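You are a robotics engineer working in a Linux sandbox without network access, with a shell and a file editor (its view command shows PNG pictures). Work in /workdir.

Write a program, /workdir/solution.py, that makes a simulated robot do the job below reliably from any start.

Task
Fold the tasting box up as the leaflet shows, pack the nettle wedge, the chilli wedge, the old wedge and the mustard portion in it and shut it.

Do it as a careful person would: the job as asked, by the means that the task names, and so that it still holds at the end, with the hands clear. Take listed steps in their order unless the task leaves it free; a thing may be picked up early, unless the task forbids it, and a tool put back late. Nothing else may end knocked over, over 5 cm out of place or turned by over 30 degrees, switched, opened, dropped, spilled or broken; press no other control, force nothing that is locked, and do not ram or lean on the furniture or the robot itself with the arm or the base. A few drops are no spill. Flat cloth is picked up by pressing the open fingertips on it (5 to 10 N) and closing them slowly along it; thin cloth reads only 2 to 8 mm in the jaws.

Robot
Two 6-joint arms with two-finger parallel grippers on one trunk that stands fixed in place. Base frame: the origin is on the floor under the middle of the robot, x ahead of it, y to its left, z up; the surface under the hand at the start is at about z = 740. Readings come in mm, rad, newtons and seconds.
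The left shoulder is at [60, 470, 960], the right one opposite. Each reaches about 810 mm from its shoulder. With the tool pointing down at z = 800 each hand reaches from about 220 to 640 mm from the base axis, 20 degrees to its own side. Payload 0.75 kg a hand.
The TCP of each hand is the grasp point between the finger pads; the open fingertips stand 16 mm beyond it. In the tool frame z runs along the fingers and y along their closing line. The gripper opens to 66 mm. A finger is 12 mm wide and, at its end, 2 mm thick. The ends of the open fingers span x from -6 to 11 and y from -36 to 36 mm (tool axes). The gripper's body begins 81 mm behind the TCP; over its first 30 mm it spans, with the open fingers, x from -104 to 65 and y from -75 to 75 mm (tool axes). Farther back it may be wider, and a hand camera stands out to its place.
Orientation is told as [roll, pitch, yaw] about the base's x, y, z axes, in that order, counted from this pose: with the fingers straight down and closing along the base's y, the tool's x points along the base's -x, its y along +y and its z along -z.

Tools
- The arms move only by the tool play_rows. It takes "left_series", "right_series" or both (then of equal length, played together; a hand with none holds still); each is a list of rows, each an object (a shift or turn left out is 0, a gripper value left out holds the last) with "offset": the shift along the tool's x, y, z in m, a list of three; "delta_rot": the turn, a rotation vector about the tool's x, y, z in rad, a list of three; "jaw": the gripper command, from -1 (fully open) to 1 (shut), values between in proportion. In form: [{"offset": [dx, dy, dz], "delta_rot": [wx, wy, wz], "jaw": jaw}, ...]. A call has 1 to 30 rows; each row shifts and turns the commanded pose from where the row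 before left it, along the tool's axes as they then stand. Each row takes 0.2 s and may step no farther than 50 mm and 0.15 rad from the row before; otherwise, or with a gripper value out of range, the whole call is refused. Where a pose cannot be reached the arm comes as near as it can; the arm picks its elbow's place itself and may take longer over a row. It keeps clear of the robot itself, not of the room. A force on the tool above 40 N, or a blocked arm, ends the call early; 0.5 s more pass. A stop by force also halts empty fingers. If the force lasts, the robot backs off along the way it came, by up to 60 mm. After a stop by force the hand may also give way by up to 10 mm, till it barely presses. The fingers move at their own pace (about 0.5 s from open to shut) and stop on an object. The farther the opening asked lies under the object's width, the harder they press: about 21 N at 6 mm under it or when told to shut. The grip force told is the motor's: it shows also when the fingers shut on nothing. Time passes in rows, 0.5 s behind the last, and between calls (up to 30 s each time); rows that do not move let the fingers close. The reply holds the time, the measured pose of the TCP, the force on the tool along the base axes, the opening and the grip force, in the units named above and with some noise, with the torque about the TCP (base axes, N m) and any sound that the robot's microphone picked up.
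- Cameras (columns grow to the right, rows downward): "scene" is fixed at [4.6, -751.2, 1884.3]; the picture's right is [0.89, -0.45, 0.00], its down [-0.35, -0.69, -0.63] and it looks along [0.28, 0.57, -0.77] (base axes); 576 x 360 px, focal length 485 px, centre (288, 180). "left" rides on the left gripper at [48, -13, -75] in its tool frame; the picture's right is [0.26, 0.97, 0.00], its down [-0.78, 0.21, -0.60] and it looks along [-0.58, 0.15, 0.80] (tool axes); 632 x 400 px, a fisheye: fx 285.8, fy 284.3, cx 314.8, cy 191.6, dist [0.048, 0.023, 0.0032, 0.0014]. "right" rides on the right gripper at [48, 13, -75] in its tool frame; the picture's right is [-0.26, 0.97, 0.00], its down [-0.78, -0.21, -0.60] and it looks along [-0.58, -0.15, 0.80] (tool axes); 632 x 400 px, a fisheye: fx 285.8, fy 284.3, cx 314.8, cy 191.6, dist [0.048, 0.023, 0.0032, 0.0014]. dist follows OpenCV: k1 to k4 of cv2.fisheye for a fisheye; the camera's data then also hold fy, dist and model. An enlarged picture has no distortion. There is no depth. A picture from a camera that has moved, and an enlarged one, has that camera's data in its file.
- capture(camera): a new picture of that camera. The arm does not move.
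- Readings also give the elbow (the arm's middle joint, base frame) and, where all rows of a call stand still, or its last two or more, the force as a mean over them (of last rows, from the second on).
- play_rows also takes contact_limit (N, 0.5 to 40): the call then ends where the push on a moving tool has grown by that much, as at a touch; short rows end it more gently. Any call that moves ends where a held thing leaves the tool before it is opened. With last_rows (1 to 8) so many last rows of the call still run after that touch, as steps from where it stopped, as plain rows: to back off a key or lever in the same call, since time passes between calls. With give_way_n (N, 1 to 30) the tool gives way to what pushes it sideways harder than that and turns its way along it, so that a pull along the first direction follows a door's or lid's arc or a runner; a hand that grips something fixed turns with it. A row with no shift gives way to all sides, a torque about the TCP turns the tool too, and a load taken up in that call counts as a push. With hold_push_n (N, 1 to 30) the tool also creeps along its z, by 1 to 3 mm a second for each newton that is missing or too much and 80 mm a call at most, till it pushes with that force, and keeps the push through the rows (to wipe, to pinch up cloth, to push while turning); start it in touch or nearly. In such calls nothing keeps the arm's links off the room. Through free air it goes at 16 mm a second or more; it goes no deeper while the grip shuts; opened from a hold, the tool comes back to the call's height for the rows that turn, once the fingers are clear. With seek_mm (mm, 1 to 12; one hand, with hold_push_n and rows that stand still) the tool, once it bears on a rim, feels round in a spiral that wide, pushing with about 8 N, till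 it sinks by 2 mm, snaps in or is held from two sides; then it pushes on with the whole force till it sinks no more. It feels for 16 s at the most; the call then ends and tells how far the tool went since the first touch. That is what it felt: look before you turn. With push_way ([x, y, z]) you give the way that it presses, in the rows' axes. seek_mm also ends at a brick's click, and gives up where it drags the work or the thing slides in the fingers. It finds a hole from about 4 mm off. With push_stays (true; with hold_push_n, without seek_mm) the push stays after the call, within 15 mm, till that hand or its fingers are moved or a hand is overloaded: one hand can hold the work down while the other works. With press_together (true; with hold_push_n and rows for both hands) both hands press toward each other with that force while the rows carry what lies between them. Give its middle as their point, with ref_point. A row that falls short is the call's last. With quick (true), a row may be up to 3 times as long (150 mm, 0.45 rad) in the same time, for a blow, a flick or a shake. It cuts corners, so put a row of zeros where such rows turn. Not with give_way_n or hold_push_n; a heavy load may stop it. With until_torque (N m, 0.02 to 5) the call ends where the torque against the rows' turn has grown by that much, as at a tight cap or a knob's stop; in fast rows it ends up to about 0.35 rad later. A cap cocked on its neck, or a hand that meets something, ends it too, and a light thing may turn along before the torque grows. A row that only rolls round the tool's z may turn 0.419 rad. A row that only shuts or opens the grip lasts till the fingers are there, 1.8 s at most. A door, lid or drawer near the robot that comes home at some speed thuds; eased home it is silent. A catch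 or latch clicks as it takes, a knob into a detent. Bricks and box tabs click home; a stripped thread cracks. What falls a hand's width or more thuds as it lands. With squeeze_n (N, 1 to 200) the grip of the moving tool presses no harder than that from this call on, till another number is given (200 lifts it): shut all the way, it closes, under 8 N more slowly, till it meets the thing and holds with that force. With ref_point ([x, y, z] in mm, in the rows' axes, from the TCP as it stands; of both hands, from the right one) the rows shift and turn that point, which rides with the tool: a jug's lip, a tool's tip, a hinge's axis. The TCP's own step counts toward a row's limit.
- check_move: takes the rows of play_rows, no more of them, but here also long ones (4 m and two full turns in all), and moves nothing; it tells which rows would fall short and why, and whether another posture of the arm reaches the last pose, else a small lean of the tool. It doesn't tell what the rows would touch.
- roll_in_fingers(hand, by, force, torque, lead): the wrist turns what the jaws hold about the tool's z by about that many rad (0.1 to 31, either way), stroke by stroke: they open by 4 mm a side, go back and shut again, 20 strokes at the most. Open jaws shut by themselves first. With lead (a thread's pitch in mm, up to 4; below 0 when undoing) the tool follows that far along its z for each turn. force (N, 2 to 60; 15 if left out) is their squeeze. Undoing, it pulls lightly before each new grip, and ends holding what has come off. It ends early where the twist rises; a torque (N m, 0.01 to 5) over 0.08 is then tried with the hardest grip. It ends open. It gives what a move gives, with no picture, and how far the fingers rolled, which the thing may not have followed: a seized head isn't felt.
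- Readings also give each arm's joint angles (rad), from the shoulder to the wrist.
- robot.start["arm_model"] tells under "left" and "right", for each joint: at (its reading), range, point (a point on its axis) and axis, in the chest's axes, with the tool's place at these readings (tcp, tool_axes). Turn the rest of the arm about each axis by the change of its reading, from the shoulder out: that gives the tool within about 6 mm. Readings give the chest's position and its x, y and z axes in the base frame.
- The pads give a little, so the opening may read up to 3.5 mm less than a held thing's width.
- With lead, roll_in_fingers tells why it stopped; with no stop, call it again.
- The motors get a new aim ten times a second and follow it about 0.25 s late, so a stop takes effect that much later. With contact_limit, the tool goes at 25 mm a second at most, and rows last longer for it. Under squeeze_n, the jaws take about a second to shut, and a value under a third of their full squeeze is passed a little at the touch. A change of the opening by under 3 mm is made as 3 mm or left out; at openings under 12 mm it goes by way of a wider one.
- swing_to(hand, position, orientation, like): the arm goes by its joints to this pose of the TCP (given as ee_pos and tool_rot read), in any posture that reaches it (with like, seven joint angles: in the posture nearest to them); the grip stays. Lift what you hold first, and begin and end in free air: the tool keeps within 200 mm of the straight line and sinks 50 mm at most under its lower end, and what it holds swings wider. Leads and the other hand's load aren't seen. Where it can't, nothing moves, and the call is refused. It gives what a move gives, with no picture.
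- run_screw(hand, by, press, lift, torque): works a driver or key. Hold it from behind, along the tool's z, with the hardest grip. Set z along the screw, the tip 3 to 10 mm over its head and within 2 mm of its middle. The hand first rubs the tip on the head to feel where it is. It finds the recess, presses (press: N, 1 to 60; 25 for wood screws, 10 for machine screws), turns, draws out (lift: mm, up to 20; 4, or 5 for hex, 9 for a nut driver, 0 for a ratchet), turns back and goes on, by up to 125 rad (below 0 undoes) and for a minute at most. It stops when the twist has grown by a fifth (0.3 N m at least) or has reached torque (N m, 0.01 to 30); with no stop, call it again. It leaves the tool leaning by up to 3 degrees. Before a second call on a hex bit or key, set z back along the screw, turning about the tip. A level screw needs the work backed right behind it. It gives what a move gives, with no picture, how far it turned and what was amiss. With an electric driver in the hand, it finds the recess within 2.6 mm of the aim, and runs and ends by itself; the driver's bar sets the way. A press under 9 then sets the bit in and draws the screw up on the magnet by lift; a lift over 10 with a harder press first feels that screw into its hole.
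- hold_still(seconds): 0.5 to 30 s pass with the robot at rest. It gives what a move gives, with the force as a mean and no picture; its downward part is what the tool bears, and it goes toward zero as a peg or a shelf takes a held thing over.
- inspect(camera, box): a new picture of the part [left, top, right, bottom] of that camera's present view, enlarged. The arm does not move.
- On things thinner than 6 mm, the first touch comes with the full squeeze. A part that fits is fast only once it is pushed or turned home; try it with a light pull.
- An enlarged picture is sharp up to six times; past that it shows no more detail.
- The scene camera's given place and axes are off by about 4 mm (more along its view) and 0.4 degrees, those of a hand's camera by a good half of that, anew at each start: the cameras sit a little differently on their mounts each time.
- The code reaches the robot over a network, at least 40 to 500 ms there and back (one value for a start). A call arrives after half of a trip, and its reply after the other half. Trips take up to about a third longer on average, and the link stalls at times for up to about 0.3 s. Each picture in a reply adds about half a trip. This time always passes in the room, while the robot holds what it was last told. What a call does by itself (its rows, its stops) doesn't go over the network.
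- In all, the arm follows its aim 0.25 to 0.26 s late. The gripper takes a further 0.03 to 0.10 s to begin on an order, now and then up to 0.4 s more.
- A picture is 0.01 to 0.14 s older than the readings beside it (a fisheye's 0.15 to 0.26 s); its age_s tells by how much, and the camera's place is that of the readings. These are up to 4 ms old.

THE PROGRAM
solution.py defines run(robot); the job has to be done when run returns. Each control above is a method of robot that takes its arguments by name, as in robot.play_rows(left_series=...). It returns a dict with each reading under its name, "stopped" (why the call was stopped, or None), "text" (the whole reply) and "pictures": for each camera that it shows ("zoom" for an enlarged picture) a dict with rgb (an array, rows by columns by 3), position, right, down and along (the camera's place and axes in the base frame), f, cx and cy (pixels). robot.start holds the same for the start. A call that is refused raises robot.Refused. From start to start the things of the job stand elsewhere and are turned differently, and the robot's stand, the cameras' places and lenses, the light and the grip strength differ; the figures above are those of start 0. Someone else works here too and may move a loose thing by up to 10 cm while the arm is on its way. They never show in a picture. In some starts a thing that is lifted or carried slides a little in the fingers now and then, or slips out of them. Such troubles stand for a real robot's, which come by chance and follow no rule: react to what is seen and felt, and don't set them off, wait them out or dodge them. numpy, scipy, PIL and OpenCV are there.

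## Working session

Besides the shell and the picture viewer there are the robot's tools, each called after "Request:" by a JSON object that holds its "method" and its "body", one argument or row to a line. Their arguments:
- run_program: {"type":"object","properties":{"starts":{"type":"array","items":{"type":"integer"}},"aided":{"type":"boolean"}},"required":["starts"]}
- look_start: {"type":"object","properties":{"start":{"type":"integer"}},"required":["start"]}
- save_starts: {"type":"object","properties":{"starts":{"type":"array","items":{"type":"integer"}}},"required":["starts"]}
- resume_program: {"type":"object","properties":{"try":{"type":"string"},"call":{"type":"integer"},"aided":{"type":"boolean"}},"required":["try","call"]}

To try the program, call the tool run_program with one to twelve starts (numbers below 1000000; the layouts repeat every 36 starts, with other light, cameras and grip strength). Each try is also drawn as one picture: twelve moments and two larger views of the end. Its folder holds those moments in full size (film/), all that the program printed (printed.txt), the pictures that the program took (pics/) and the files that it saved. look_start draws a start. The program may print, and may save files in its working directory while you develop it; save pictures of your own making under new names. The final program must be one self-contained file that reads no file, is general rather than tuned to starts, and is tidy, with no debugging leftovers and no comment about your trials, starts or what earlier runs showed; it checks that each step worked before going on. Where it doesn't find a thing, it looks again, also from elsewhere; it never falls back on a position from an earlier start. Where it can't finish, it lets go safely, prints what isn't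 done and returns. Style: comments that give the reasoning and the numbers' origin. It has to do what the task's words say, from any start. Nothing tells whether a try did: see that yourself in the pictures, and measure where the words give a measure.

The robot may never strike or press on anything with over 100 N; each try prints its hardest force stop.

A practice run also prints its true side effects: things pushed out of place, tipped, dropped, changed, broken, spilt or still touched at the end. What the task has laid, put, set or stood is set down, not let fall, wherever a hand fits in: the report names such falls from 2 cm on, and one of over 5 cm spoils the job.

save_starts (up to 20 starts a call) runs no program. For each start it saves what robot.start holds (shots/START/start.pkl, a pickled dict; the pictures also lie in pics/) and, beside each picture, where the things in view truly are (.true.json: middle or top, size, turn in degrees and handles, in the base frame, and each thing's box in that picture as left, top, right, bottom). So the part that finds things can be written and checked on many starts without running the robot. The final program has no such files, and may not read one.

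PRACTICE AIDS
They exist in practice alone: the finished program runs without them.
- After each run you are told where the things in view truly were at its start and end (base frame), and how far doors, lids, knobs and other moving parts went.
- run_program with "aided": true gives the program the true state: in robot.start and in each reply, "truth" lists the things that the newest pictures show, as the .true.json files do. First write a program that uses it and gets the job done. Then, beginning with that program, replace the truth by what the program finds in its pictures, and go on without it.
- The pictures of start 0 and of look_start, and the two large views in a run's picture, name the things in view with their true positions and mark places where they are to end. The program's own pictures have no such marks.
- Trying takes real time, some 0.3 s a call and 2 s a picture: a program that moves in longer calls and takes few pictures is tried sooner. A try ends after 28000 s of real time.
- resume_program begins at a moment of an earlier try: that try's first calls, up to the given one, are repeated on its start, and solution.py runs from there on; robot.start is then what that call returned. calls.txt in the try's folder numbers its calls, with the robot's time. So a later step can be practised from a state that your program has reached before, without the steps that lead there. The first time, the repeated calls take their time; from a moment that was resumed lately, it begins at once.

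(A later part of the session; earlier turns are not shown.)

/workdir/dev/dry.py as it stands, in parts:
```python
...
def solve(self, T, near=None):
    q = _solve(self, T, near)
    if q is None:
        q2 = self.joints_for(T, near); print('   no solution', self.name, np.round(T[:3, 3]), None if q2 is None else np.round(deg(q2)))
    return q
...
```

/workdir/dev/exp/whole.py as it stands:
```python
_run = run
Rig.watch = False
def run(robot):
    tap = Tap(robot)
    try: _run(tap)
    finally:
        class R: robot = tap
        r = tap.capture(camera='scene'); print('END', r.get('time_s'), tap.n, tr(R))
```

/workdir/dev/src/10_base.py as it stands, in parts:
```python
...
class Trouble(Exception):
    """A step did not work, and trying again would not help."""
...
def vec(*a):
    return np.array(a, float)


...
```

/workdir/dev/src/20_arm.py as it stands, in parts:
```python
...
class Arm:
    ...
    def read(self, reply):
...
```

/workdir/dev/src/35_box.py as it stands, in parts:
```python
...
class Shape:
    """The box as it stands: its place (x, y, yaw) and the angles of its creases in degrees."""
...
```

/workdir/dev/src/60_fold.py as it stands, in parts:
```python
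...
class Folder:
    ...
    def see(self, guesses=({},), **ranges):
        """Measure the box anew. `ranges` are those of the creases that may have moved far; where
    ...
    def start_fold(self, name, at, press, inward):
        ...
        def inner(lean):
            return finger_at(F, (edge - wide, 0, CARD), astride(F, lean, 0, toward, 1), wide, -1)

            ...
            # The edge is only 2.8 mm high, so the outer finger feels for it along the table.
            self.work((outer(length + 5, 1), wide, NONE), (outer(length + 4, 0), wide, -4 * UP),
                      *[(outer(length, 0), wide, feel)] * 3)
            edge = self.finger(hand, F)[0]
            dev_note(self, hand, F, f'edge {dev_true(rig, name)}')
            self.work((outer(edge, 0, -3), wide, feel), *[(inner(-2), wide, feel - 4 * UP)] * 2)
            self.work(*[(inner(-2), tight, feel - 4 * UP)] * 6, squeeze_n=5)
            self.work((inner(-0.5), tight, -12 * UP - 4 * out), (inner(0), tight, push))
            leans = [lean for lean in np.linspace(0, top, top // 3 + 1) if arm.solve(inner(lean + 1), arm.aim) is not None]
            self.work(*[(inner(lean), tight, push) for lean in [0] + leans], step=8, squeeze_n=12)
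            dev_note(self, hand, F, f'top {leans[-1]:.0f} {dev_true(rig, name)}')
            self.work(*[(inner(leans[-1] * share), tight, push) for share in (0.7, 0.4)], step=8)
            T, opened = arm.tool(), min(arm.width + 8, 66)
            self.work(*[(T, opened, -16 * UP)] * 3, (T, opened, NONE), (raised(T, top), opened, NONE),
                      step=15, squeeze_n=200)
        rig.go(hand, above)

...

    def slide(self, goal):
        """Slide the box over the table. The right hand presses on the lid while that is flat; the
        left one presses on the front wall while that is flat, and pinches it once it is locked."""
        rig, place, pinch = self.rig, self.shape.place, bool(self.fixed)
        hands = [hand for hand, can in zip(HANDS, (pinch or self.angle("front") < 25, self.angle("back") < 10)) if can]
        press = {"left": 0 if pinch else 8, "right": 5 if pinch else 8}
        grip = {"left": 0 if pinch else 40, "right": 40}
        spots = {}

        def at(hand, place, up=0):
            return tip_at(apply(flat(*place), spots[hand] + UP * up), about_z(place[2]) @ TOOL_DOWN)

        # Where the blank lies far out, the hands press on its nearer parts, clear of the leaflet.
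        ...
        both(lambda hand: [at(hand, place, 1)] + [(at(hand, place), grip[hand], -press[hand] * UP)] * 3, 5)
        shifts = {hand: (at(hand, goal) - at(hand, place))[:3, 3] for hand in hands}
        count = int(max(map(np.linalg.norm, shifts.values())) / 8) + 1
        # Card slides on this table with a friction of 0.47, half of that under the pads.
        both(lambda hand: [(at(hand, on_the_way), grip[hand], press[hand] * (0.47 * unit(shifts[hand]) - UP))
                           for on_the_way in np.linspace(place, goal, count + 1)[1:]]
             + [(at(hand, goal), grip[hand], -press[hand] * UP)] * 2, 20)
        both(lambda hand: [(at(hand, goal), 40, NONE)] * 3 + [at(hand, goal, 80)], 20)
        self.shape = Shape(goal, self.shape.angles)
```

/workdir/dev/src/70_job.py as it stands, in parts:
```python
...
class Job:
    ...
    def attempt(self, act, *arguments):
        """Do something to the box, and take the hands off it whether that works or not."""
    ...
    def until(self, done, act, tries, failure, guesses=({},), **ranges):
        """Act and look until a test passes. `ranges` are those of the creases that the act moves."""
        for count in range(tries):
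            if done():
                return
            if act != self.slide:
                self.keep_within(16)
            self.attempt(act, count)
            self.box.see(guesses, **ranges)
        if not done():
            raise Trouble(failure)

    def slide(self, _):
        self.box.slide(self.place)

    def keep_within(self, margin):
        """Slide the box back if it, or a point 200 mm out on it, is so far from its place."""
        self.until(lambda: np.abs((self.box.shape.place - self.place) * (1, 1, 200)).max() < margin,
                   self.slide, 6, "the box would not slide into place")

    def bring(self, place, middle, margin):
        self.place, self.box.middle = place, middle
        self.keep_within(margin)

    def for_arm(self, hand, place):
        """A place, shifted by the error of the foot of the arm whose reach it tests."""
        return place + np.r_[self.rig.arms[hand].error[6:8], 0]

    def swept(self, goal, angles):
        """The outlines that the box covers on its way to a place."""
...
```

```bash
cd /workdir; cat dev/src/10_base.py dev/src/20_arm.py dev/src/50_robot.py
```

```text
"""Fold the tasting box, pack it and shut it.

The arms and cameras are first calibrated on the outline of the flat blank. Then one hand holds
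the card while the other folds it: sides, ears, front wall. The portions go in while the back wall
still lies flat, so that none has to be carried over a wall. The wings and the flap are creased
against the table, the back wall and lid are raised, and the flap is tucked in as the lid comes
down. After each move a model of hinged panels is fitted to pictures from both hands, and the
move is repeated until the model shows that it has worked.
"""
import re
from contextlib import suppress
from itertools import product

import cv2
import numpy as np
from scipy.ndimage import map_coordinates
from scipy.spatial.transform import Rotation

TABLE = 740.0            # height of the table top (mm), from the task sheet
UP, NONE = np.array([0.0, 0.0, 1.0]), np.zeros(3)
rad, deg = np.radians, np.degrees


class Trouble(Exception):
    """A step did not work, and trying again would not help."""


class Stopped(Trouble):
    """The robot ended a move early."""


# ---------------------------------------------------------------------------------------------
# Poses are 4 x 4 matrices in mm.
# ---------------------------------------------------------------------------------------------

def vec(*a):
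    return np.array(a, float)


def unit(v):
    v = np.asarray(v, float)
    return v / (np.linalg.norm(v, axis=-1, keepdims=True) + 1e-12)


def turn(w):
    """Rotation matrix of a rotation vector."""
    return cv2.Rodrigues(np.array(w, float))[0]


def turn_of(R):
    return Rotation.from_matrix(R).as_rotvec()


def pose(p=(0, 0, 0), R=None):
    T = np.eye(4)
    T[:3, 3] = p
    if R is not None:
        T[:3, :3] = R
    return T


def inverse(T):
    return pose(-T[:3, :3].T @ T[:3, 3], T[:3, :3].T)


def apply(T, X):
    return np.asarray(X, float) @ T[:3, :3].T + T[:3, 3]


def about(point, w):
    """The turn by the rotation vector w about a point."""
    R = turn(w)
    return pose(point - R @ point, R)


def small(x, point=np.zeros(3)):
    """A correction of x[:3] mm and x[3:] degrees about a point."""
    return pose(x[:3]) @ about(point, rad(x[3:]))


def flat(x, y, yaw):
    """The frame of something that lies on the table."""
    return pose((x, y, TABLE), turn(UP * yaw))


def between(A, B, s):
    return pose(A[:3, 3] + s * (B[:3, 3] - A[:3, 3]),
                A[:3, :3] @ turn(s * turn_of(A[:3, :3].T @ B[:3, :3])))


def gap(A, B):
    """Distance (mm) and angle (rad) between two poses."""
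    return (np.linalg.norm(A[:3, 3] - B[:3, 3]),
            np.linalg.norm(turn_of(A[:3, :3].T @ B[:3, :3])))


# ---------------------------------------------------------------------------------------------
# The arms
# ---------------------------------------------------------------------------------------------

HANDS = ("left", "right")
OTHER = {"left": "right", "right": "left"}
TOOL_DOWN = np.diag([-1.0, 1.0, -1.0])      # the tool's axes at roll = pitch = yaw = 0
UPPER_ARM = vec(59.5, 0, 300)               # link lengths, from robot.start["arm_model"]
FOREARM, WRIST_TO_TCP = 300.0, 199.8
Q_MIN = vec(-3.054, -1.815, 0.035, -3.054, -1.833, -3.054)
Q_MAX = vec(3.054, 1.222, 3.107, 3.054, 2.199, 3.054)
TIP = vec(2.5, 0, 16)                       # middle of the shut fingertips, in the tool frame
# Each joint sags under the weight that it bears, and stops short of its command by its friction,
# which grows with that weight. The numbers are fitted to the joints' readings in free air; with
# them in the command, the tool's error falls from 8 mm to 1 mm.
WEIGHTS = vec(2.26 / 300, 4.66 / 300, 1.0)            # of elbow, wrist (per mm) and hand
SAG = rad([0, 0.13, 0.13, 0.45, 0.33, 0])             # per unit of their moment
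FRICTION, FRICTION_BY_SAG = rad([0.26, 0.16, 0.17, 0.07, 0.05, 0.31]), 0.47
STIFFNESS = 1000 * vec(90, 265, 240, 55, 100, 30)     # N mm per rad, from pressing on a table


def about_y(a):
    c, s = np.cos(a), np.sin(a)
    return np.array([[c, 0, s], [0, 1, 0], [-s, 0, c]])


def about_z(a):
    c, s = np.cos(a), np.sin(a)
    return np.array([[c, -s, 0], [s, c, 0], [0, 0, 1]])


class Arm:
    """Kinematics and state of one arm.

    `nominal` poses are those that the robot reads and is commanded in. True poses follow from
    them by `error`: six joint offsets, the pose of the arm's foot and that of its camera.
    """

    def __init__(self, name, start):
        self.name = name
        self.side = 1 if name == "left" else -1
        self.shoulder = vec(60, 470 * self.side, 960)
        self.signs = vec(-self.side, 1, 1, -self.side, 1, -self.side)
        self.error = np.zeros(18)
        self.read(start)
        self.mount = inverse(self.nominal(self.q)) @ camera_pose(start["pictures"][name])
        self.bias = np.zeros(6)             # what the command has to make up for besides sag
        self.jaw = 66.0
        self.restart(self.nominal(self.q), self.q)

    def restart(self, command, aim):
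        self.command = command              # the pose that the robot adds the next row to
        self.aim = aim                      # where the joints are meant to be
        self.push = np.zeros(3)             # the force that the fingertips are meant to push with
        self.strain = np.zeros(6)           # how far the command lies beyond the aim for that
        self.way = np.zeros(6)              # the way each joint last went, -1 to 1

    def read(self, reply):
        name = self.name
        R = Rotation.from_euler("xyz", reply[name + "_tool_rot"]).as_matrix() @ TOOL_DOWN
        joints = np.array(reply[name + "_joint angles"])[[0, 1, 3, 4, 5, 6]] * self.signs
        # The pose is read more finely than the joints, but fixes them badly near a singularity.
        q = self.joints_for(pose(reply[name + "_ee_pos"], R), joints)
        self.q = q if q is not None and np.abs(q - joints).max() < 0.005 else joints
        self.width = reply[name + "_gripper_width"]

    def links(self, q):
        """Elbow, wrist and the tool's axes."""
        A = about_z(q[0]) @ about_y(q[1])
        B = A @ about_y(q[2])
        elbow = self.shoulder + A @ UPPER_ARM
        return elbow, elbow + B[:, 2] * FOREARM, B @ about_z(q[3]) @ about_y(q[4]) @ about_z(q[5])

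    def nominal(self, q):
        _, wrist, R = self.links(q)
        return pose(wrist + R[:, 2] * WRIST_TO_TCP, R)

    def joints_for(self, T, near):
        """Elbow-up joints for a nominal pose, the wrist as near as can be to `near`."""
        w = T[:3, 3] - WRIST_TO_TCP * T[:3, 2] - self.shoulder
        upper, crook = np.linalg.norm(UPPER_ARM), np.arctan2(UPPER_ARM[0], UPPER_ARM[2])
        c = (w @ w - upper ** 2 - FOREARM ** 2) / (2 * upper * FOREARM)
        if abs(c) > 1:
            return None
        bend = np.arccos(c)
        q1 = np.arctan2(w[1], w[0])
        q2 = (np.arctan2(np.hypot(w[0], w[1]), w[2]) - crook
              - np.arctan2(FOREARM * np.sin(bend), upper + FOREARM * c))
        q3 = bend + crook
        M = (about_z(q1) @ about_y(q2 + q3)).T @ T[:3, :3]
        both = [vec(q1, q2, q3, np.arctan2(s * M[1, 2], s * M[0, 2]),
                    s * np.arccos(np.clip(M[2, 2], -1, 1)), np.arctan2(s * M[2, 1], -s * M[2, 0]))
                for s in (1, -1)]
        return both[0] if near is None else min(both, key=lambda q: np.abs(q - near).sum())

    def tool(self, q=None, error=None):
        """The tool's true pose."""
        e = self.error if error is None else error
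        return small(e[6:12], self.shoulder) @ self.nominal((self.q if q is None else q) + rad(e[:6]))

    def camera(self, q, error=None):
        e = self.error if error is None else error
        return self.tool(q, e) @ self.mount @ small(e[12:])

    def tip(self):
        return apply(self.tool(), TIP)

    def solve(self, T, near=None):
        """The joints, as they are read, that put the tool truly at T; None if there are none."""
        offsets = rad(self.error[:6])
        q = self.joints_for(inverse(small(self.error[6:12], self.shoulder)) @ T,
                            None if near is None else near + offsets)
        if q is None:
            return None
        q = q - offsets
        # With the elbow straighter than 0.2 rad, the allowance for friction would be out of reach.
        fits = (q > Q_MIN + 0.03).all() and (q < Q_MAX - 0.03).all() and q[2] > 0.4
        return q if fits else None

    def loads(self, q, push):
        """How far the joints give under the arm's weight, and under a push of the fingertips."""
        def energies(q):
            elbow, wrist, R = self.links(q)
            tip = wrist + R @ (TIP + UP * WRIST_TO_TCP)
            return vec(WEIGHTS @ (elbow[2], wrist[2], R[2, 2]), tip @ push)

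        slopes = (np.array([energies(q + d) for d in np.eye(6) * 1e-4]) - energies(q)) / 1e-4
        return slopes[:, 0] * SAG, slopes[:, 1] / STIFFNESS

    def idle(self, q):
        """The command that keeps the joints at q, with no push."""
        return self.nominal(q + self.loads(q, NONE)[0] + self.bias)

    def row(self, q, jaw=None, push=None):
        """The row that takes the joints to q, and pushes there. It moves the book-keeping on."""
        self.push = np.zeros(3) if push is None else push
        sag, strain = self.loads(q, self.push)
        self.way = np.clip(self.way + (q + strain - self.aim - self.strain) / rad(0.08), -1, 1)
        self.aim, self.strain = q, strain
        friction = FRICTION + FRICTION_BY_SAG * np.abs(sag + strain)
        command = self.nominal(q + sag + strain + friction * self.way + self.bias)
        # A row may be 50 mm and 0.15 rad long; the next one makes up for what is cut off.
        command = between(self.command, command, 1 / max(1, *np.divide(gap(self.command, command), (49, 0.147))))
        step = inverse(self.command) @ command
        self.command = command
        row = {"offset": (step[:3, 3] / 1000).tolist(), "delta_rot": turn_of(step[:3, :3]).tolist()}
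        if jaw is not None and jaw != self.jaw:
            self.jaw = jaw
            row["jaw"] = float(np.clip(1 - jaw / 33, -1, 1))
        return row


# ---------------------------------------------------------------------------------------------
# Moving and looking
# ---------------------------------------------------------------------------------------------

def hand_axes(lean=(0, 0), roll=0.0):
    """The tool's axes, with its body leaning toward x and y by so many degrees. At a roll of 0
    the jaws close along y and the bulky camera mount sticks out toward x; at 90, toward y."""
    return turn(rad([-lean[1], lean[0], 0])) @ about_z(rad(roll)) @ TOOL_DOWN


def tip_at(point, R, tip=TIP):
    """The tool's pose that puts a point of the fingers at a point."""
    return pose(np.asarray(point, float) - R @ tip, R)


def raised(T, height):
    return pose(UP * height) @ T


def backed(T, distance):
    """The pose T, drawn back along the fingers."""
    return T @ pose(-UP * distance)


class Rig:
    """The robot, with its errors taken out."""

    def __init__(self, robot):
        self.robot = robot
        self.arms = {hand: Arm(hand, robot.start) for hand in HANDS}
        self.scene_picture = robot.start["pictures"]["scene"]
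        self.scene = camera_pose(self.scene_picture)
        views = {name: View(picture, camera_pose(picture)) for name, picture in robot.start["pictures"].items()}
        self.usual = {name: (view.cast, view.table_light) for name, view in views.items()}
        self.time, self.clicks = 0.0, 0
        self.adrift = set()         # the hands whose command is only roughly known

    def note(self, reply):
        for arm in self.arms.values():
            arm.read(reply)
        self.time = reply["time_s"]
        self.clicks += sum(line.count("click") for line in reply["text"].splitlines() if line.startswith("heard"))
        return reply

    def swing(self, hand, q):
        """Go to the joints q through free air. Afterwards the robot's own command is known exactly."""
        arm = self.arms[hand]
        goal = arm.idle(q)
        angles = Rotation.from_matrix(goal[:3, :3] @ TOOL_DOWN).as_euler("xyz")
        like = np.insert(q * arm.signs, 2, 0.0)
        self.note(self.robot.swing_to(hand=hand, position=goal[:3, 3].tolist(),
                                      orientation=angles.tolist(), like=like.tolist()))
        arm.restart(goal, q)
        self.adrift.discard(hand)

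    def anchor(self, hand):
        """A stop leaves a hand's command somewhere near its measured pose, so it is set anew.
        The robot refuses that while the hands are close together."""
        arm = self.arms[hand]
        try:
            self.swing(hand, arm.q)
        except self.robot.Refused:
            arm.restart(arm.idle(arm.q), arm.q)
            self.adrift.add(hand)

    def play(self, tracks, carrying=False, **options):
        """Play one track of (joints, jaw, push) for each hand named; a shorter one waits at its end."""
        stops = 0
        while True:
            count = max(len(track) for track in tracks.values())
            tracks = {hand: track + track[-1:] * (count - len(track)) for hand, track in tracks.items()}
            series = {hand + "_series": [self.arms[hand].row(*step) for step in track[:30]]
                      for hand, track in tracks.items()}
            reply = self.note(self.robot.play_rows(**series, **options))
            why = reply["stopped"] or "".join(str(reply[key]) for key in reply if "out of reach" in key)
            if not why and count <= 30:
                return reply
            if not why:
                tracks = {hand: track[30:] for hand, track in tracks.items()}
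                continue
            held = {hand: [(arm.aim, None, arm.push)] for hand, arm in self.arms.items()}
            for hand, arm in self.arms.items():
                arm.jaw = None
                self.anchor(hand)
            # Card that gives way between the jaws is taken for a thing that has dropped out.
            stops += 1
            if carrying or "left the tool" not in why or stops > 8:
                raise Stopped(why)
            row = int(re.search(r"row (\d+)", why).group(1)) - 1
            rest = {**held, **{hand: track[row:] for hand, track in tracks.items()}}
            tracks = {hand: [(self.arms[hand].q, None, track[0][2] * share) for share in (0.35, 0.7)] + track
                      for hand, track in rest.items()}

    def track(self, hand, goals, step=30.0, jaw=None):
        """Joints along straight lines through the goals, `step` mm of the fingertips to a row.

        A goal is a pose, or a pose with the jaws' opening and the force to push with there.
        """
        arm = self.arms[hand]
        q, shift = arm.aim, pose(TIP)
        last, pushed, track = arm.tool(q) @ shift, arm.push, []
        for goal in goals:
            goal, opening, push = goal if isinstance(goal, tuple) else (goal, jaw, np.zeros(3))
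            goal = goal @ shift
            distance, angle = gap(last, goal)
            count = int(np.ceil(max(distance / step, angle / 0.11, np.linalg.norm(push - pushed) / 4, 1)))
            for s in np.arange(1, count + 1) / count:
                before, q = q, arm.solve(between(last, goal, s) @ inverse(shift), q)
                if q is None:
                    raise Trouble(f"the {hand} hand cannot reach {np.round(goal[:3, 3])}")
                # With the wrist nearly straight, a short step can be a long way for its joints.
                parts = int(np.abs(q - before).max() / 0.2) + 1
                track += [(before + (q - before) * (i + 1) / parts, opening, pushed + s * (push - pushed))
                          for i in range(parts)]
            last, pushed = goal, push
        return track

    def joint_track(self, hand, poses, jaw=None):
        """Joints moving evenly through the poses: for free air, where it never meets a limit."""
        arm = self.arms[hand]
        last, track = arm.aim, []
        for goal in poses:
            q = arm.solve(goal)
            if q is None:
                raise Trouble(f"the {hand} hand cannot reach {np.round(goal[:3, 3])}")
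            way = [arm.nominal(last + (q - last) * s) for s in np.linspace(0, 1, 13)]
            distance, angle = 12 * np.max([gap(a, b) for a, b in zip(way, way[1:])], 0)
            count = max(1, int(np.ceil(max(distance / 35, angle / 0.11, np.abs(q - last).max() / 0.15))))
            track += [(last + (q - last) * (i + 1) / count, jaw, NONE) for i in range(count)]
            last = q
        return track

    def travel(self, hand, *poses, jaw=None):
        return self.play({hand: self.joint_track(hand, poses, jaw)})

    def go(self, hand, *poses, step=30.0, jaw=None, **options):
        return self.play({hand: self.track(hand, poses, step, jaw)}, **options)

    def go_both(self, left, right, step=30.0):
        return self.play({"left": self.track("left", left, step), "right": self.track("right", right, step)})

    def settle(self, hand, within=1.0, tries=4):
        """In free air, close in on the pose last aimed at, and learn the sag from what is left."""
        arm = self.arms[hand]
        for _ in range(tries):
            if np.linalg.norm(arm.tip() - apply(arm.tool(arm.aim), TIP)) < within:
                break
            miss = arm.aim - arm.q
            # A joint that has to go on the way it came only needs a little more command; one that
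            # has to go back has to cross its whole band of friction.
            arm.way = np.where(np.abs(miss) > rad(0.1), np.sign(miss), arm.way)
            arm.bias = np.clip(arm.bias + 0.5 * miss, -rad(1), rad(1))
            self.play({hand: [(arm.aim, None, NONE)] * 2})

    def back_off(self):
        """Open both hands a little, and draw them back along their fingers."""
        for hand, arm in self.arms.items():
            T, wide = arm.tool(), min(arm.width + 20, 66)
            self.play({hand: [(arm.q, wide, NONE)] * 4}, squeeze_n=200)
            for way_out in (backed(T, 70), backed(T, 35), raised(T, 50)):
                if arm.solve(way_out) is not None:
                    self.travel(hand, way_out)
                    break

    def look(self, *hands):
        """Views from the hands' cameras, once the arms are at rest."""
        for hand in sorted(self.adrift):
            self.anchor(hand)
        self.note(self.robot.hold_still(seconds=0.5))
        return [View(self.robot.capture(camera=arm.name)["pictures"][arm.name], arm.camera(arm.q),
                     arm.mount, self.usual[arm.name]) for arm in map(self.arms.get, hands)]

    def overview(self, points=None):
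        """A view from the scene camera, enlarged to the points if there are any."""
        if points is None:
            return View(self.robot.capture(camera="scene")["pictures"]["scene"], self.scene, usual=self.usual["scene"])
        px = View(self.scene_picture, self.scene).project(np.asarray(points))
        size = self.scene_picture["rgb"].shape[1::-1]
        low = np.clip(px.min(0) - 9, 0, np.subtract(size, 40))
        high = np.clip(px.max(0) + 9, low + 40, size)
        reply = self.robot.inspect(camera="scene", box=[int(v) for v in (*low, *high)])
        return View(reply["pictures"]["zoom"], self.scene, usual=self.usual["scene"])

    def rest_pose(self, hand):
        """High up on the hand's own side, out of the scene camera's way."""
        return tip_at((330, 400 * self.arms[hand].side, 960), TOOL_DOWN)

    def rest(self):
        self.play({hand: self.joint_track(hand, [self.rest_pose(hand)]) for hand in HANDS})

    def make_way(self, hand):
        """Take the other hand out of the middle."""
        other = OTHER[hand]
        if abs(self.arms[other].tip()[1]) < 300:
            self.travel(other, self.rest_pose(other))

    def calibration_poses(self, hand, blank):
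        """Poses over the blank that move every joint and keep much of the outline in view."""
        arm = self.arms[hand]
        middle = apply(blank, (0, 40 if hand == "left" else -190, 0))
        poses = []
        # Tips' shift out from the robot and toward the hand's side, height, tilt toward the
        # other side, tilt away from the robot, and roll of the hand (degrees).
        for out, aside, height, across, away, roll in (
                (-70, 30, 190, 0, -15, 0), (-20, 60, 150, 35, -15, 30), (-60, 40, 110, 45, 0, 80),
                (10, 20, 130, 35, 10, 110), (-30, 20, 170, 10, 10, 60), (-90, -60, 120, 20, -20, 20),
                (-60, -40, 90, 35, -10, -35), (-20, -20, 140, 30, 10, -90), (-90, 50, 100, 5, -25, -30)):
            point = middle + (out, aside * arm.side, height)
            point[0] = np.clip(point[0], 310, 470)
            R = turn(rad([-across * arm.side, -away, 0])) @ about_z(rad(roll) * arm.side) @ TOOL_DOWN
            for _ in range(12):
                q = arm.solve(tip_at(point, R))
                if q is not None and q[2] > 0.6:
                    poses.append(tip_at(point, R))
                    break
                point += 15 * unit((arm.shoulder - point) * (1, 1, 0))
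        return poses

    def close_ups(self, shape):
        """Two enlarged scene views, one of each half of the box."""
        corners = shape.corners()
        v = apply(inverse(shape.frame), corners)[:, 1]
        return [self.overview(part) for part in (corners[v > -160], corners[v < -90])]

    def find(self, shape, turns=60):
        """The box, wherever it may be, from the scene camera."""
        score, shape = search(self.overview(), shape, turns)
        if score < 0.35:
            raise Trouble("the box is not to be seen")
        return refine(self.close_ups(shape), shape, {}, (24, 12, 6, 3, 3))

    def learn_errors(self, views, blank):
        """Fit the errors to (hand, joints, view) of the blank; gives the blank, or None if too few
        views fit. Those that were too far off to be matched get their chance in a second round."""
        given = camera_pose(self.scene_picture)
        for _ in range(2):
            shots = [(hand, q, lock_on(view, blank)) for hand, q, view in views]
            shots = [shot for shot in shots if shot[2] is not None]
            if shots:
                misfit, _, place = adjust(self.arms, shots, given, blank.place)
                shots = [shot for shot, pixels in zip(shots, misfit) if pixels < 0.8]
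            if not shots:
                return None
            _, self.scene, place = adjust(self.arms, shots, given, place)
            log('cal', len(shots), np.round(np.array(misfit) * 100), [np.round(a.error, 1) for a in self.arms.values()])
            blank = Shape(place)
            for hand, q, view in views:
                view.T = self.arms[hand].camera(q) if hand else self.scene
        return blank if all(sum(shot[0] == hand for shot in shots) >= 5 for hand in HANDS) else None

    def calibrate(self):
        """Learn the arms' and cameras' errors from views of the flat blank; gives its place."""
        for hand in HANDS:
            self.swing(hand, self.arms[hand].solve(self.rest_pose(hand)))
        for _ in range(3):
            self.scene = camera_pose(self.scene_picture)
            for arm in self.arms.values():
                arm.error = np.zeros(18)
            blank = self.find(Shape((400, 0, 0)))
            views = [(None, None, view) for view in self.close_ups(blank)]
            for hand, arm in self.arms.items():
                for T in self.calibration_poses(hand, blank.frame):
                    self.travel(hand, T)
                    view, = self.look(hand)
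                    views.append((hand, arm.q, view))
                self.travel(hand, self.rest_pose(hand))
            blank = self.learn_errors(views, blank)
            # The views only belong together if nobody has moved the blank meanwhile.
            if blank and np.abs((self.find(blank).place - blank.place) * (1, 1, 300)).max() < 2:
                return blank
        raise Trouble("the arms could not be calibrated on the blank")
```

```bash
cd /workdir; for s in 91 84 101 102 103 104 105 106 107 108 109; do echo "== $s"; awk '/CHECKPOINT ears/{p=1;next} /CHECKPOINT edge0/{p=0} p' runs/114_start$s/log.txt | sed -E 's/nBE=[0-9]+ fBE=[0-9]+//; s/(nS|fS|nFE|fFE|nBE|fBE)=[-0-9]+(\([-0-9]+\))? ?//g' | cut -c1-150; done
```

```text
== 91
  edge: in(72.6,6.5) out(107.7,1.1) g6 F[-8.7  0.2 -3.9] 
  top: in(34.6,59.5) out(66.3,71.3) g0 F[ 0.7 -2.  -3.4] 
SEE 464 [395.   62.6   3.6] n423 FW=-0(1) box [391.0, 61.0, 742.0] 4 t0 nS
  edge: in(74.9,5.7) out(110.8,0.4) g7 F[-10.6  -0.3  -4.5] 
  top: in(35.1,59.8) out(66.8,71.8) g0 F[ 0.5 -1.5 -3.7]  FW=3 WT=7
SEE 477 [395.6  62.1   3.6] n362 FW=5(3) box [391.0, 61.0, 742.0] 4 t0 nS
  edge: in(75.0,5.6) out(110.5,0.4) g6 F[-10.7  -0.9  -4.9]  FW=0 WT=5
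  top: in(42.9,60.1) out(74.9,72.4) g2 F[-3.2  0.  -4.5]  FW=26 WT=29 IW=13
SEE 495 [395.9  62.5   3.7] n401 FW=11(7) box [391.0, 61.0, 742.0] 4 t0 nS
== 84
  edge: in(74.1,5.7) out(110.8,0.6) g6 F[-10.7  -1.4  -5.4] 
  top: in(33.8,58.8) out(65.5,71.0) g0 F[ 0.1 -2.2 -3.5] 
SEE 310 [399.8  56.5   0.7] n455 FW=-0(1) box [405.0, 56.0, 741.0] 1 t0 nS
  edge: in(74.0,5.9) out(110.3,0.7) g5 F[-10.5  -1.2  -5.2] 
  top: in(43.9,59.2) out(76.2,71.9) g2 F[-3.9  0.4 -3.9]  FW=29 WT=14 IW=12
SEE 329 [399.5  49.7   1. ] n458 FW=8(8) box [404.0, 49.0, 742.0] 1 t0 nS
== 101
  edge: in(74.4,6.3) out(110.0,1.1) g6 F[-11.4  -3.   -7.8] 
  top: in(36.3,60.0) out(68.0,72.1) g0 F[-1.8 -3.8 -6.1] 
SEE 318 [396.4  64.8   1.1] n479 FW=1(1) box [396.0, 64.0, 742.0] 1 t0 nS
  edge: in(74.1,6.2) out(109.8,1.2) g6 F[-10.8  -1.9  -6.7] 
  top: in(47.0,59.8) out(79.2,72.4) g2 F[-5.6  0.2 -4.9] FW=27 WT=19 IW=14
SEE 334 [396.8  64.8   1.2] n470 FW=9(7) box [396.0, 64.0, 742.0] 1 t0 nS
== 102
  edge: in(74.7,5.5) out(111.1,0.3) g6 F[-11.2  -2.4  -6.3] 
  top: in(34.7,58.2) out(66.3,70.4) g0 F[-0.5 -2.8 -3.2] 
SEE 328 [392.9  55.6   0.4] n477 FW=0(1) box [390.0, 58.0, 742.0] 1 t0 nS
  edge: in(74.2,5.7) out(110.6,0.5) g6 F[-10.9  -2.1  -6.1] 
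  top: in(45.6,58.5) out(78.0,71.5) g3 F[-4.7  0.6 -3.3]  FW=23 WT=25 IW=14
SEE 343 [393.4  55.5   0.6] n478 FW=9(5) box [390.0, 58.0, 742.0] 1 t0 nS
== 103
  edge: in(74.2,5.7) out(110.3,0.7) g8 F[-9.9  0.1 -4. ] 
  top: in(34.4,57.5) out(66.0,69.6) g0 F[ 1.   0.2 -0.9] 
SEE 355 [407.4  66.2   0.8] n476 FW=1(1) box [409.0, 68.0, 742.0] 1 t0 nS
  edge: in(74.0,6.4) out(109.2,1.3) g6 F[-10.   -0.5  -5.2] 
  top: in(45.3,61.6) out(77.5,74.3) g2 F[-4.2  2.  -5.9]  FW=29 WT=17 IW=13
SEE 374 [407.9  64.8   0.8] n476 FW=10(8) box [409.0, 67.0, 742.0] 1 t0 nS
== 104
  edge: in(73.6,5.2) out(108.7,0.1) g5 F[-9.6 -0.9 -3.8] 
  top: in(34.8,59.2) out(66.3,71.4) g0 F[-0.  -2.1 -3.8] 
SEE 356 [395.1  65.1   1.3] n463 FW=-0(1) box [398.0, 61.0, 742.0] 1 t0 nS
  edge: in(75.2,4.5) out(110.5,-0.5) g6 F[-10.8  -1.7  -4.3] 
  top: in(33.8,58.6) out(65.4,70.6) g0 F[ 0.3 -2.4 -3.1] 
SEE 372 [396.1  65.8   1.2] n478 FW=0(0) box [398.0, 61.0, 742.0] 1 t0 nS
  edge: in(74.8,4.4) out(110.4,-0.6) g7 F[-10.2  -0.7  -3. ] 
  top: in(33.6,59.4) out(65.2,71.5) g0 F[ 0.1 -2.7 -4.2] 
SEE 389 [396.   65.8   1.1] n482 FW=0(0) box [399.0, 61.0, 741.0] 1 t0 nS
  edge: in(74.7,4.8) out(110.1,-0.2) g7 F[-10.1  -0.7  -3.5] 
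  top: in(43.8,59.0) out(75.8,71.8) g2 F[-3.5  0.7 -3.6]  FW=24 WT=27 IW=14
SEE 405 [395.7  65.6   1.1] n454 FW=10(6) box [398.0, 61.0, 742.0] 1 t0 nS
== 105
  edge: in(75.3,5.5) out(110.9,0.3) g7 F[-11.6  -2.8  -6.7] 
  top: in(35.0,59.8) out(66.7,72.0) g0 F[-0.9 -2.8 -5.3] 
SEE 341 [400.6  59.9   0.3] n487 FW=0(0) box [402.0, 58.0, 742.0] 0 t0 nS
  edge: in(75.0,5.6) out(110.6,0.5) g7 F[-10.9  -1.6  -5.5] 
  top: in(34.8,60.0) out(66.6,72.2) g0 F[-0.6 -2.1 -5.1]  WT=3
SEE 360 [401.   59.8   0.3] n484 FW=0(0) box [402.0, 59.0, 742.0] 0 t0 nS
  edge: in(74.8,6.1) out(110.5,1.1) g7 F[-11.   -1.5  -6.2]  WT=3
  top: in(45.4,59.8) out(77.7,72.7) g2 F[-4.3  1.5 -4.3]  FW=25 WT=24 IW=14
SEE 378 [401.1  60.2   0.2] n487 FW=9(6) box [402.0, 59.0, 742.0] 0 t0 nS
== 106
  edge: in(74.2,6.6) out(110.4,1.3) g7 F[-11.2  -2.7  -7.6] 
  top: in(31.9,58.9) out(63.6,71.1) g0 F[ 0.4 -2.9 -4.3] 
SEE 327 [394.9  61.9  -0.9] n432 FW=1(1) box [400.0, 64.0, 742.0] 0 t0 nS
  edge: in(74.0,6.6) out(109.9,1.5) g7 F[-10.9  -2.2  -7.2] 
  top: in(45.0,61.2) out(77.3,74.1) g2 F[-4.6  0.8 -6.2] FW=27 WT=20 IW=14
SEE 344 [394.6  61.   -0.9] n391 FW=9(7) box [400.0, 63.0, 742.0] 0 t0 nS
== 107
  edge: in(73.0,5.3) out(109.6,0.0) g7 F[-9.8 -1.1 -4.1] 
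  top: in(33.4,59.1) out(65.0,71.3) g0 F[-0.  -2.3 -4.3] 
SEE 348 [408.3  61.9  -0.8] n480 FW=1(1) box [409.0, 62.0, 742.0] -1 t0 n
  edge: in(72.6,5.7) out(108.9,0.5) g6 F[-9.2 -0.4 -3.8] 
  top: in(45.0,59.9) out(77.5,73.1) g2 F[-4.3  1.3 -4.7]  FW=30 WT=15 IW=13
SEE 365 [408.8  60.3  -0.8] n445 FW=10(9) box [409.0, 61.0, 742.0] -1 t0 n
== 108
  edge: in(75.3,6.3) out(110.7,1.2) g6 F[-12.1  -3.3  -8.4] 
  top: in(35.3,59.7) out(66.9,72.0) g0 F[ 0.1 -1.1 -4. ] 
SEE 388 [395.9  60.5   1.5] n478 FW=-0(1) box [394.0, 60.0, 742.0] 2 t0 nS
  edge: in(73.5,6.0) out(108.8,0.8) g5 F[-9.6 -0.4 -4.5] 
  top: in(36.2,58.6) out(67.8,70.9) g0 F[-0.6 -1.9 -3.3] 
SEE 405 [395.8  56.8   1.4] n480 FW=-1(1) box [394.0, 56.0, 742.0] 2 t0 nS
  edge: in(75.3,5.7) out(111.0,0.7) g6 F[-12.   -3.1  -7.6] 
  top: in(35.7,60.8) out(67.2,73.1) g0 F[-1.  -2.9 -6.3] 
SEE 419 [396.   56.8   1.4] n480 FW=-0(0) box [394.0, 57.0, 742.0] 2 t0 nS
  edge: in(74.6,6.0) out(110.0,1.0) g6 F[-10.6  -1.1  -5.6] 
  top: in(46.1,60.7) out(78.3,73.6) g2 F[-4.6  1.5 -5.3]  FW=27 WT=19 IW=14
SEE 438 [396.   55.5   1.4] n475 FW=9(7) box [394.0, 55.0, 742.0] 1 t0 nS
== 109
  edge: in(75.0,5.9) out(110.4,0.9) g6 F[-11.6  -3.3  -7.7] 
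  top: in(33.6,57.4) out(65.2,69.6) g0 F[ 0.4 -2.  -2.1] 
SEE 373 [399.9  60.1  -0.3] n462 FW=1(1) box [399.0, 64.0, 742.0] 0 t0 nS
  edge: in(74.3,6.1) out(110.0,0.9) g7 F[-10.9  -2.2  -6.7] 
  top: in(44.3,58.9) out(76.6,71.5) g2 F[-3.7  1.6 -3. ]  FW=23 WT=27 IW=14
SEE 390 [399.9  59.5  -0.3] n444 FW=10(5) box [399.0, 63.0, 742.0] 0 t0 nS
```

```bash
cd /workdir; python3 - <<'EOF'
import re
p='dev/src/70_job.py'
s=open(p).read()
old=s[s.index("            if act != self.slide:"):s.index("    def bring(")]
new='''            self.keep_within(16)
            self.attempt(act, count)
            self.box.see(guesses, **ranges)
        if not done():
            raise Trouble(failure)

    def astray(self):
        """How far the box, or a point 200 mm out on it, is from its place."""
        return np.abs((self.box.shape.place - self.place) * (1, 1, 200)).max()

    def keep_within(self, margin):
        """Slide the box back to its place. Slides that keep falling short are aimed beyond it."""
        most = vec(12, 12, 0.06)
        for share in (0, 0, 0.7, 0.7, 0.7, 0.7):
            if self.astray() < margin:
                return
            self.attempt(self.box.slide, self.place, share * np.clip(self.place - self.box.shape.place, -most, most))
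            self.box.see()
        # The margins leave the hands some 20 mm of reach to spare.
        if self.astray() > 25:
            raise Trouble("the box would not slide into place")

'''
s=s.replace(old,new)
open(p,'w').write(s)

p='dev/src/60_fold.py'
s=open(p).read()
s=s.replace('''    def slide(self, goal):
        """Slide the box over the table. The right hand presses on the lid while that is flat; the
        left one presses on the front wall while that is flat, and pinches it once it is locked."""
        rig, place, pinch = self.rig, self.shape.place, bool(self.fixed)
''','''    def slide(self, wanted, beyond):
        """Slide the box over the table. The right hand presses on the lid while that is flat; the
        left one presses on the front wall while that is flat, and pinches it once it is locked."""
        rig, place, goal, pinch = self.rig, self.shape.place, wanted + beyond, bool(self.fixed)
''')
s=s.replace("        self.shape = Shape(goal, self.shape.angles)","        self.shape = Shape(wanted, self.shape.angles)")
s=s.replace('''            leans = [lean for lean in np.linspace(0, top, top // 3 + 1) if arm.solve(inner(lean + 1), arm.aim) is not None]
''','''            leans = [lean for lean in np.linspace(0, top, top // 3 + 1)
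                     if arm.solve(inner(lean + 1), arm.aim) is not None]
''')
open(p,'w').write(s)
EOF
grep -n "\.slide\b\|\.slide(" dev/src/*.py dev/dry.py dev/exp/whole.py; cat dev/final.py; sed -n 25,62p dev/src/70_job.py
```

```text
dev/src/70_job.py:51:            self.attempt(self.box.slide, self.place, share * np.clip(self.place - self.box.shape.place, -most, most))
"""python3 dev/final.py : writes the tidy solution.py (no development hooks) and checks it"""
import glob, re, ast, builtins
src = ''.join(open(f).read() for f in sorted(glob.glob('/workdir/dev/src/*.py')) if not f.endswith('90_dev.py'))
lines = [l for l in src.split('\n') if not re.match(r'\s*(log|dev_seen|dev_note|dev_item|dev_lid|snap|checkpoint)\(', l)]
src = '\n'.join(lines)
tree = ast.parse(src)
for h in ast.walk(tree):
    if isinstance(h, ast.ExceptHandler) and h.name and not any(isinstance(n, ast.Name) and n.id == h.name for b in h.body for n in ast.walk(b)):
        lines[h.lineno - 1] = lines[h.lineno - 1].replace(f' as {h.name}', '')
src = '\n'.join(lines); tree = ast.parse(src)
open('/workdir/solution.py', 'w').write(src)
loads = {n.id for n in ast.walk(tree) if isinstance(n, ast.Name) and isinstance(n.ctx, ast.Load)}
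attrs = {n.attr for n in ast.walk(tree) if isinstance(n, ast.Attribute) and isinstance(n.ctx, ast.Load)}
stores = {n.id for n in ast.walk(tree) if isinstance(n, ast.Name) and isinstance(n.ctx, ast.Store)}
defs = {n.name for n in ast.walk(tree) if isinstance(n, (ast.FunctionDef, ast.ClassDef))}
args = {n.arg for n in ast.walk(tree) if isinstance(n, ast.arg)} | {h.name for h in ast.walk(tree) if isinstance(h, ast.ExceptHandler)}
imps = {a.asname or a.name for n in ast.walk(tree) if isinstance(n, (ast.Import, ast.ImportFrom)) for a in n.names}
print('undefined', loads - stores - defs - args - imps - set(dir(builtins)))
print('unused defs', {d for d in defs if d not in loads | attrs and d not in ('__init__', 'run')}, 'unused names', stores - loads - attrs - {'_'}, imps - loads)
print('unused attrs', {n.attr for n in ast.walk(tree) if isinstance(n, ast.Attribute) and isinstance(n.ctx, ast.Store)} - attrs)
for f in ast.walk(tree):
    if isinstance(f, ast.FunctionDef):
        L = {n.id for n in ast.walk(f) if isinstance(n, ast.Name) and isinstance(n.ctx, ast.Load)}
        S = {n.id for n in ast.walk(f) if isinstance(n, ast.Name) and isinstance(n.ctx, ast.Store)} | {a.arg for a in f.args.args}
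        if S - L - {'_', 'self'}: print(' ', f.name, f.lineno, S - L - {'_', 'self'})
print(len(lines), 'lines; longest', max(map(len, lines)), [i + 1 for i, l in enumerate(lines) if len(l) > 125])
        except Trouble as why:
            log('   STOPPED', why)
            self.box.holder = None
            self.rig.back_off()

    def until(self, done, act, tries, failure, guesses=({},), **ranges):
        """Act and look until a test passes. `ranges` are those of the creases that the act moves."""
        for count in range(tries):
            if done():
                return
            self.keep_within(16)
            self.attempt(act, count)
            self.box.see(guesses, **ranges)
        if not done():
            raise Trouble(failure)

    def astray(self):
        """How far the box, or a point 200 mm out on it, is from its place."""
        return np.abs((self.box.shape.place - self.place) * (1, 1, 200)).max()

    def keep_within(self, margin):
        """Slide the box back to its place. Slides that keep falling short are aimed beyond it."""
        most = vec(12, 12, 0.06)
        for share in (0, 0, 0.7, 0.7, 0.7, 0.7):
            if self.astray() < margin:
                return
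            self.attempt(self.box.slide, self.place, share * np.clip(self.place - self.box.shape.place, -most, most))
            self.box.see()
        # The margins leave the hands some 20 mm of reach to spare.
        if self.astray() > 25:
            raise Trouble("the box would not slide into place")

    def bring(self, place, middle, margin):
        self.place, self.box.middle = place, middle
        self.keep_within(margin)

    def for_arm(self, hand, place):
        """A place, shifted by the error of the foot of the arm whose reach it tests."""
```

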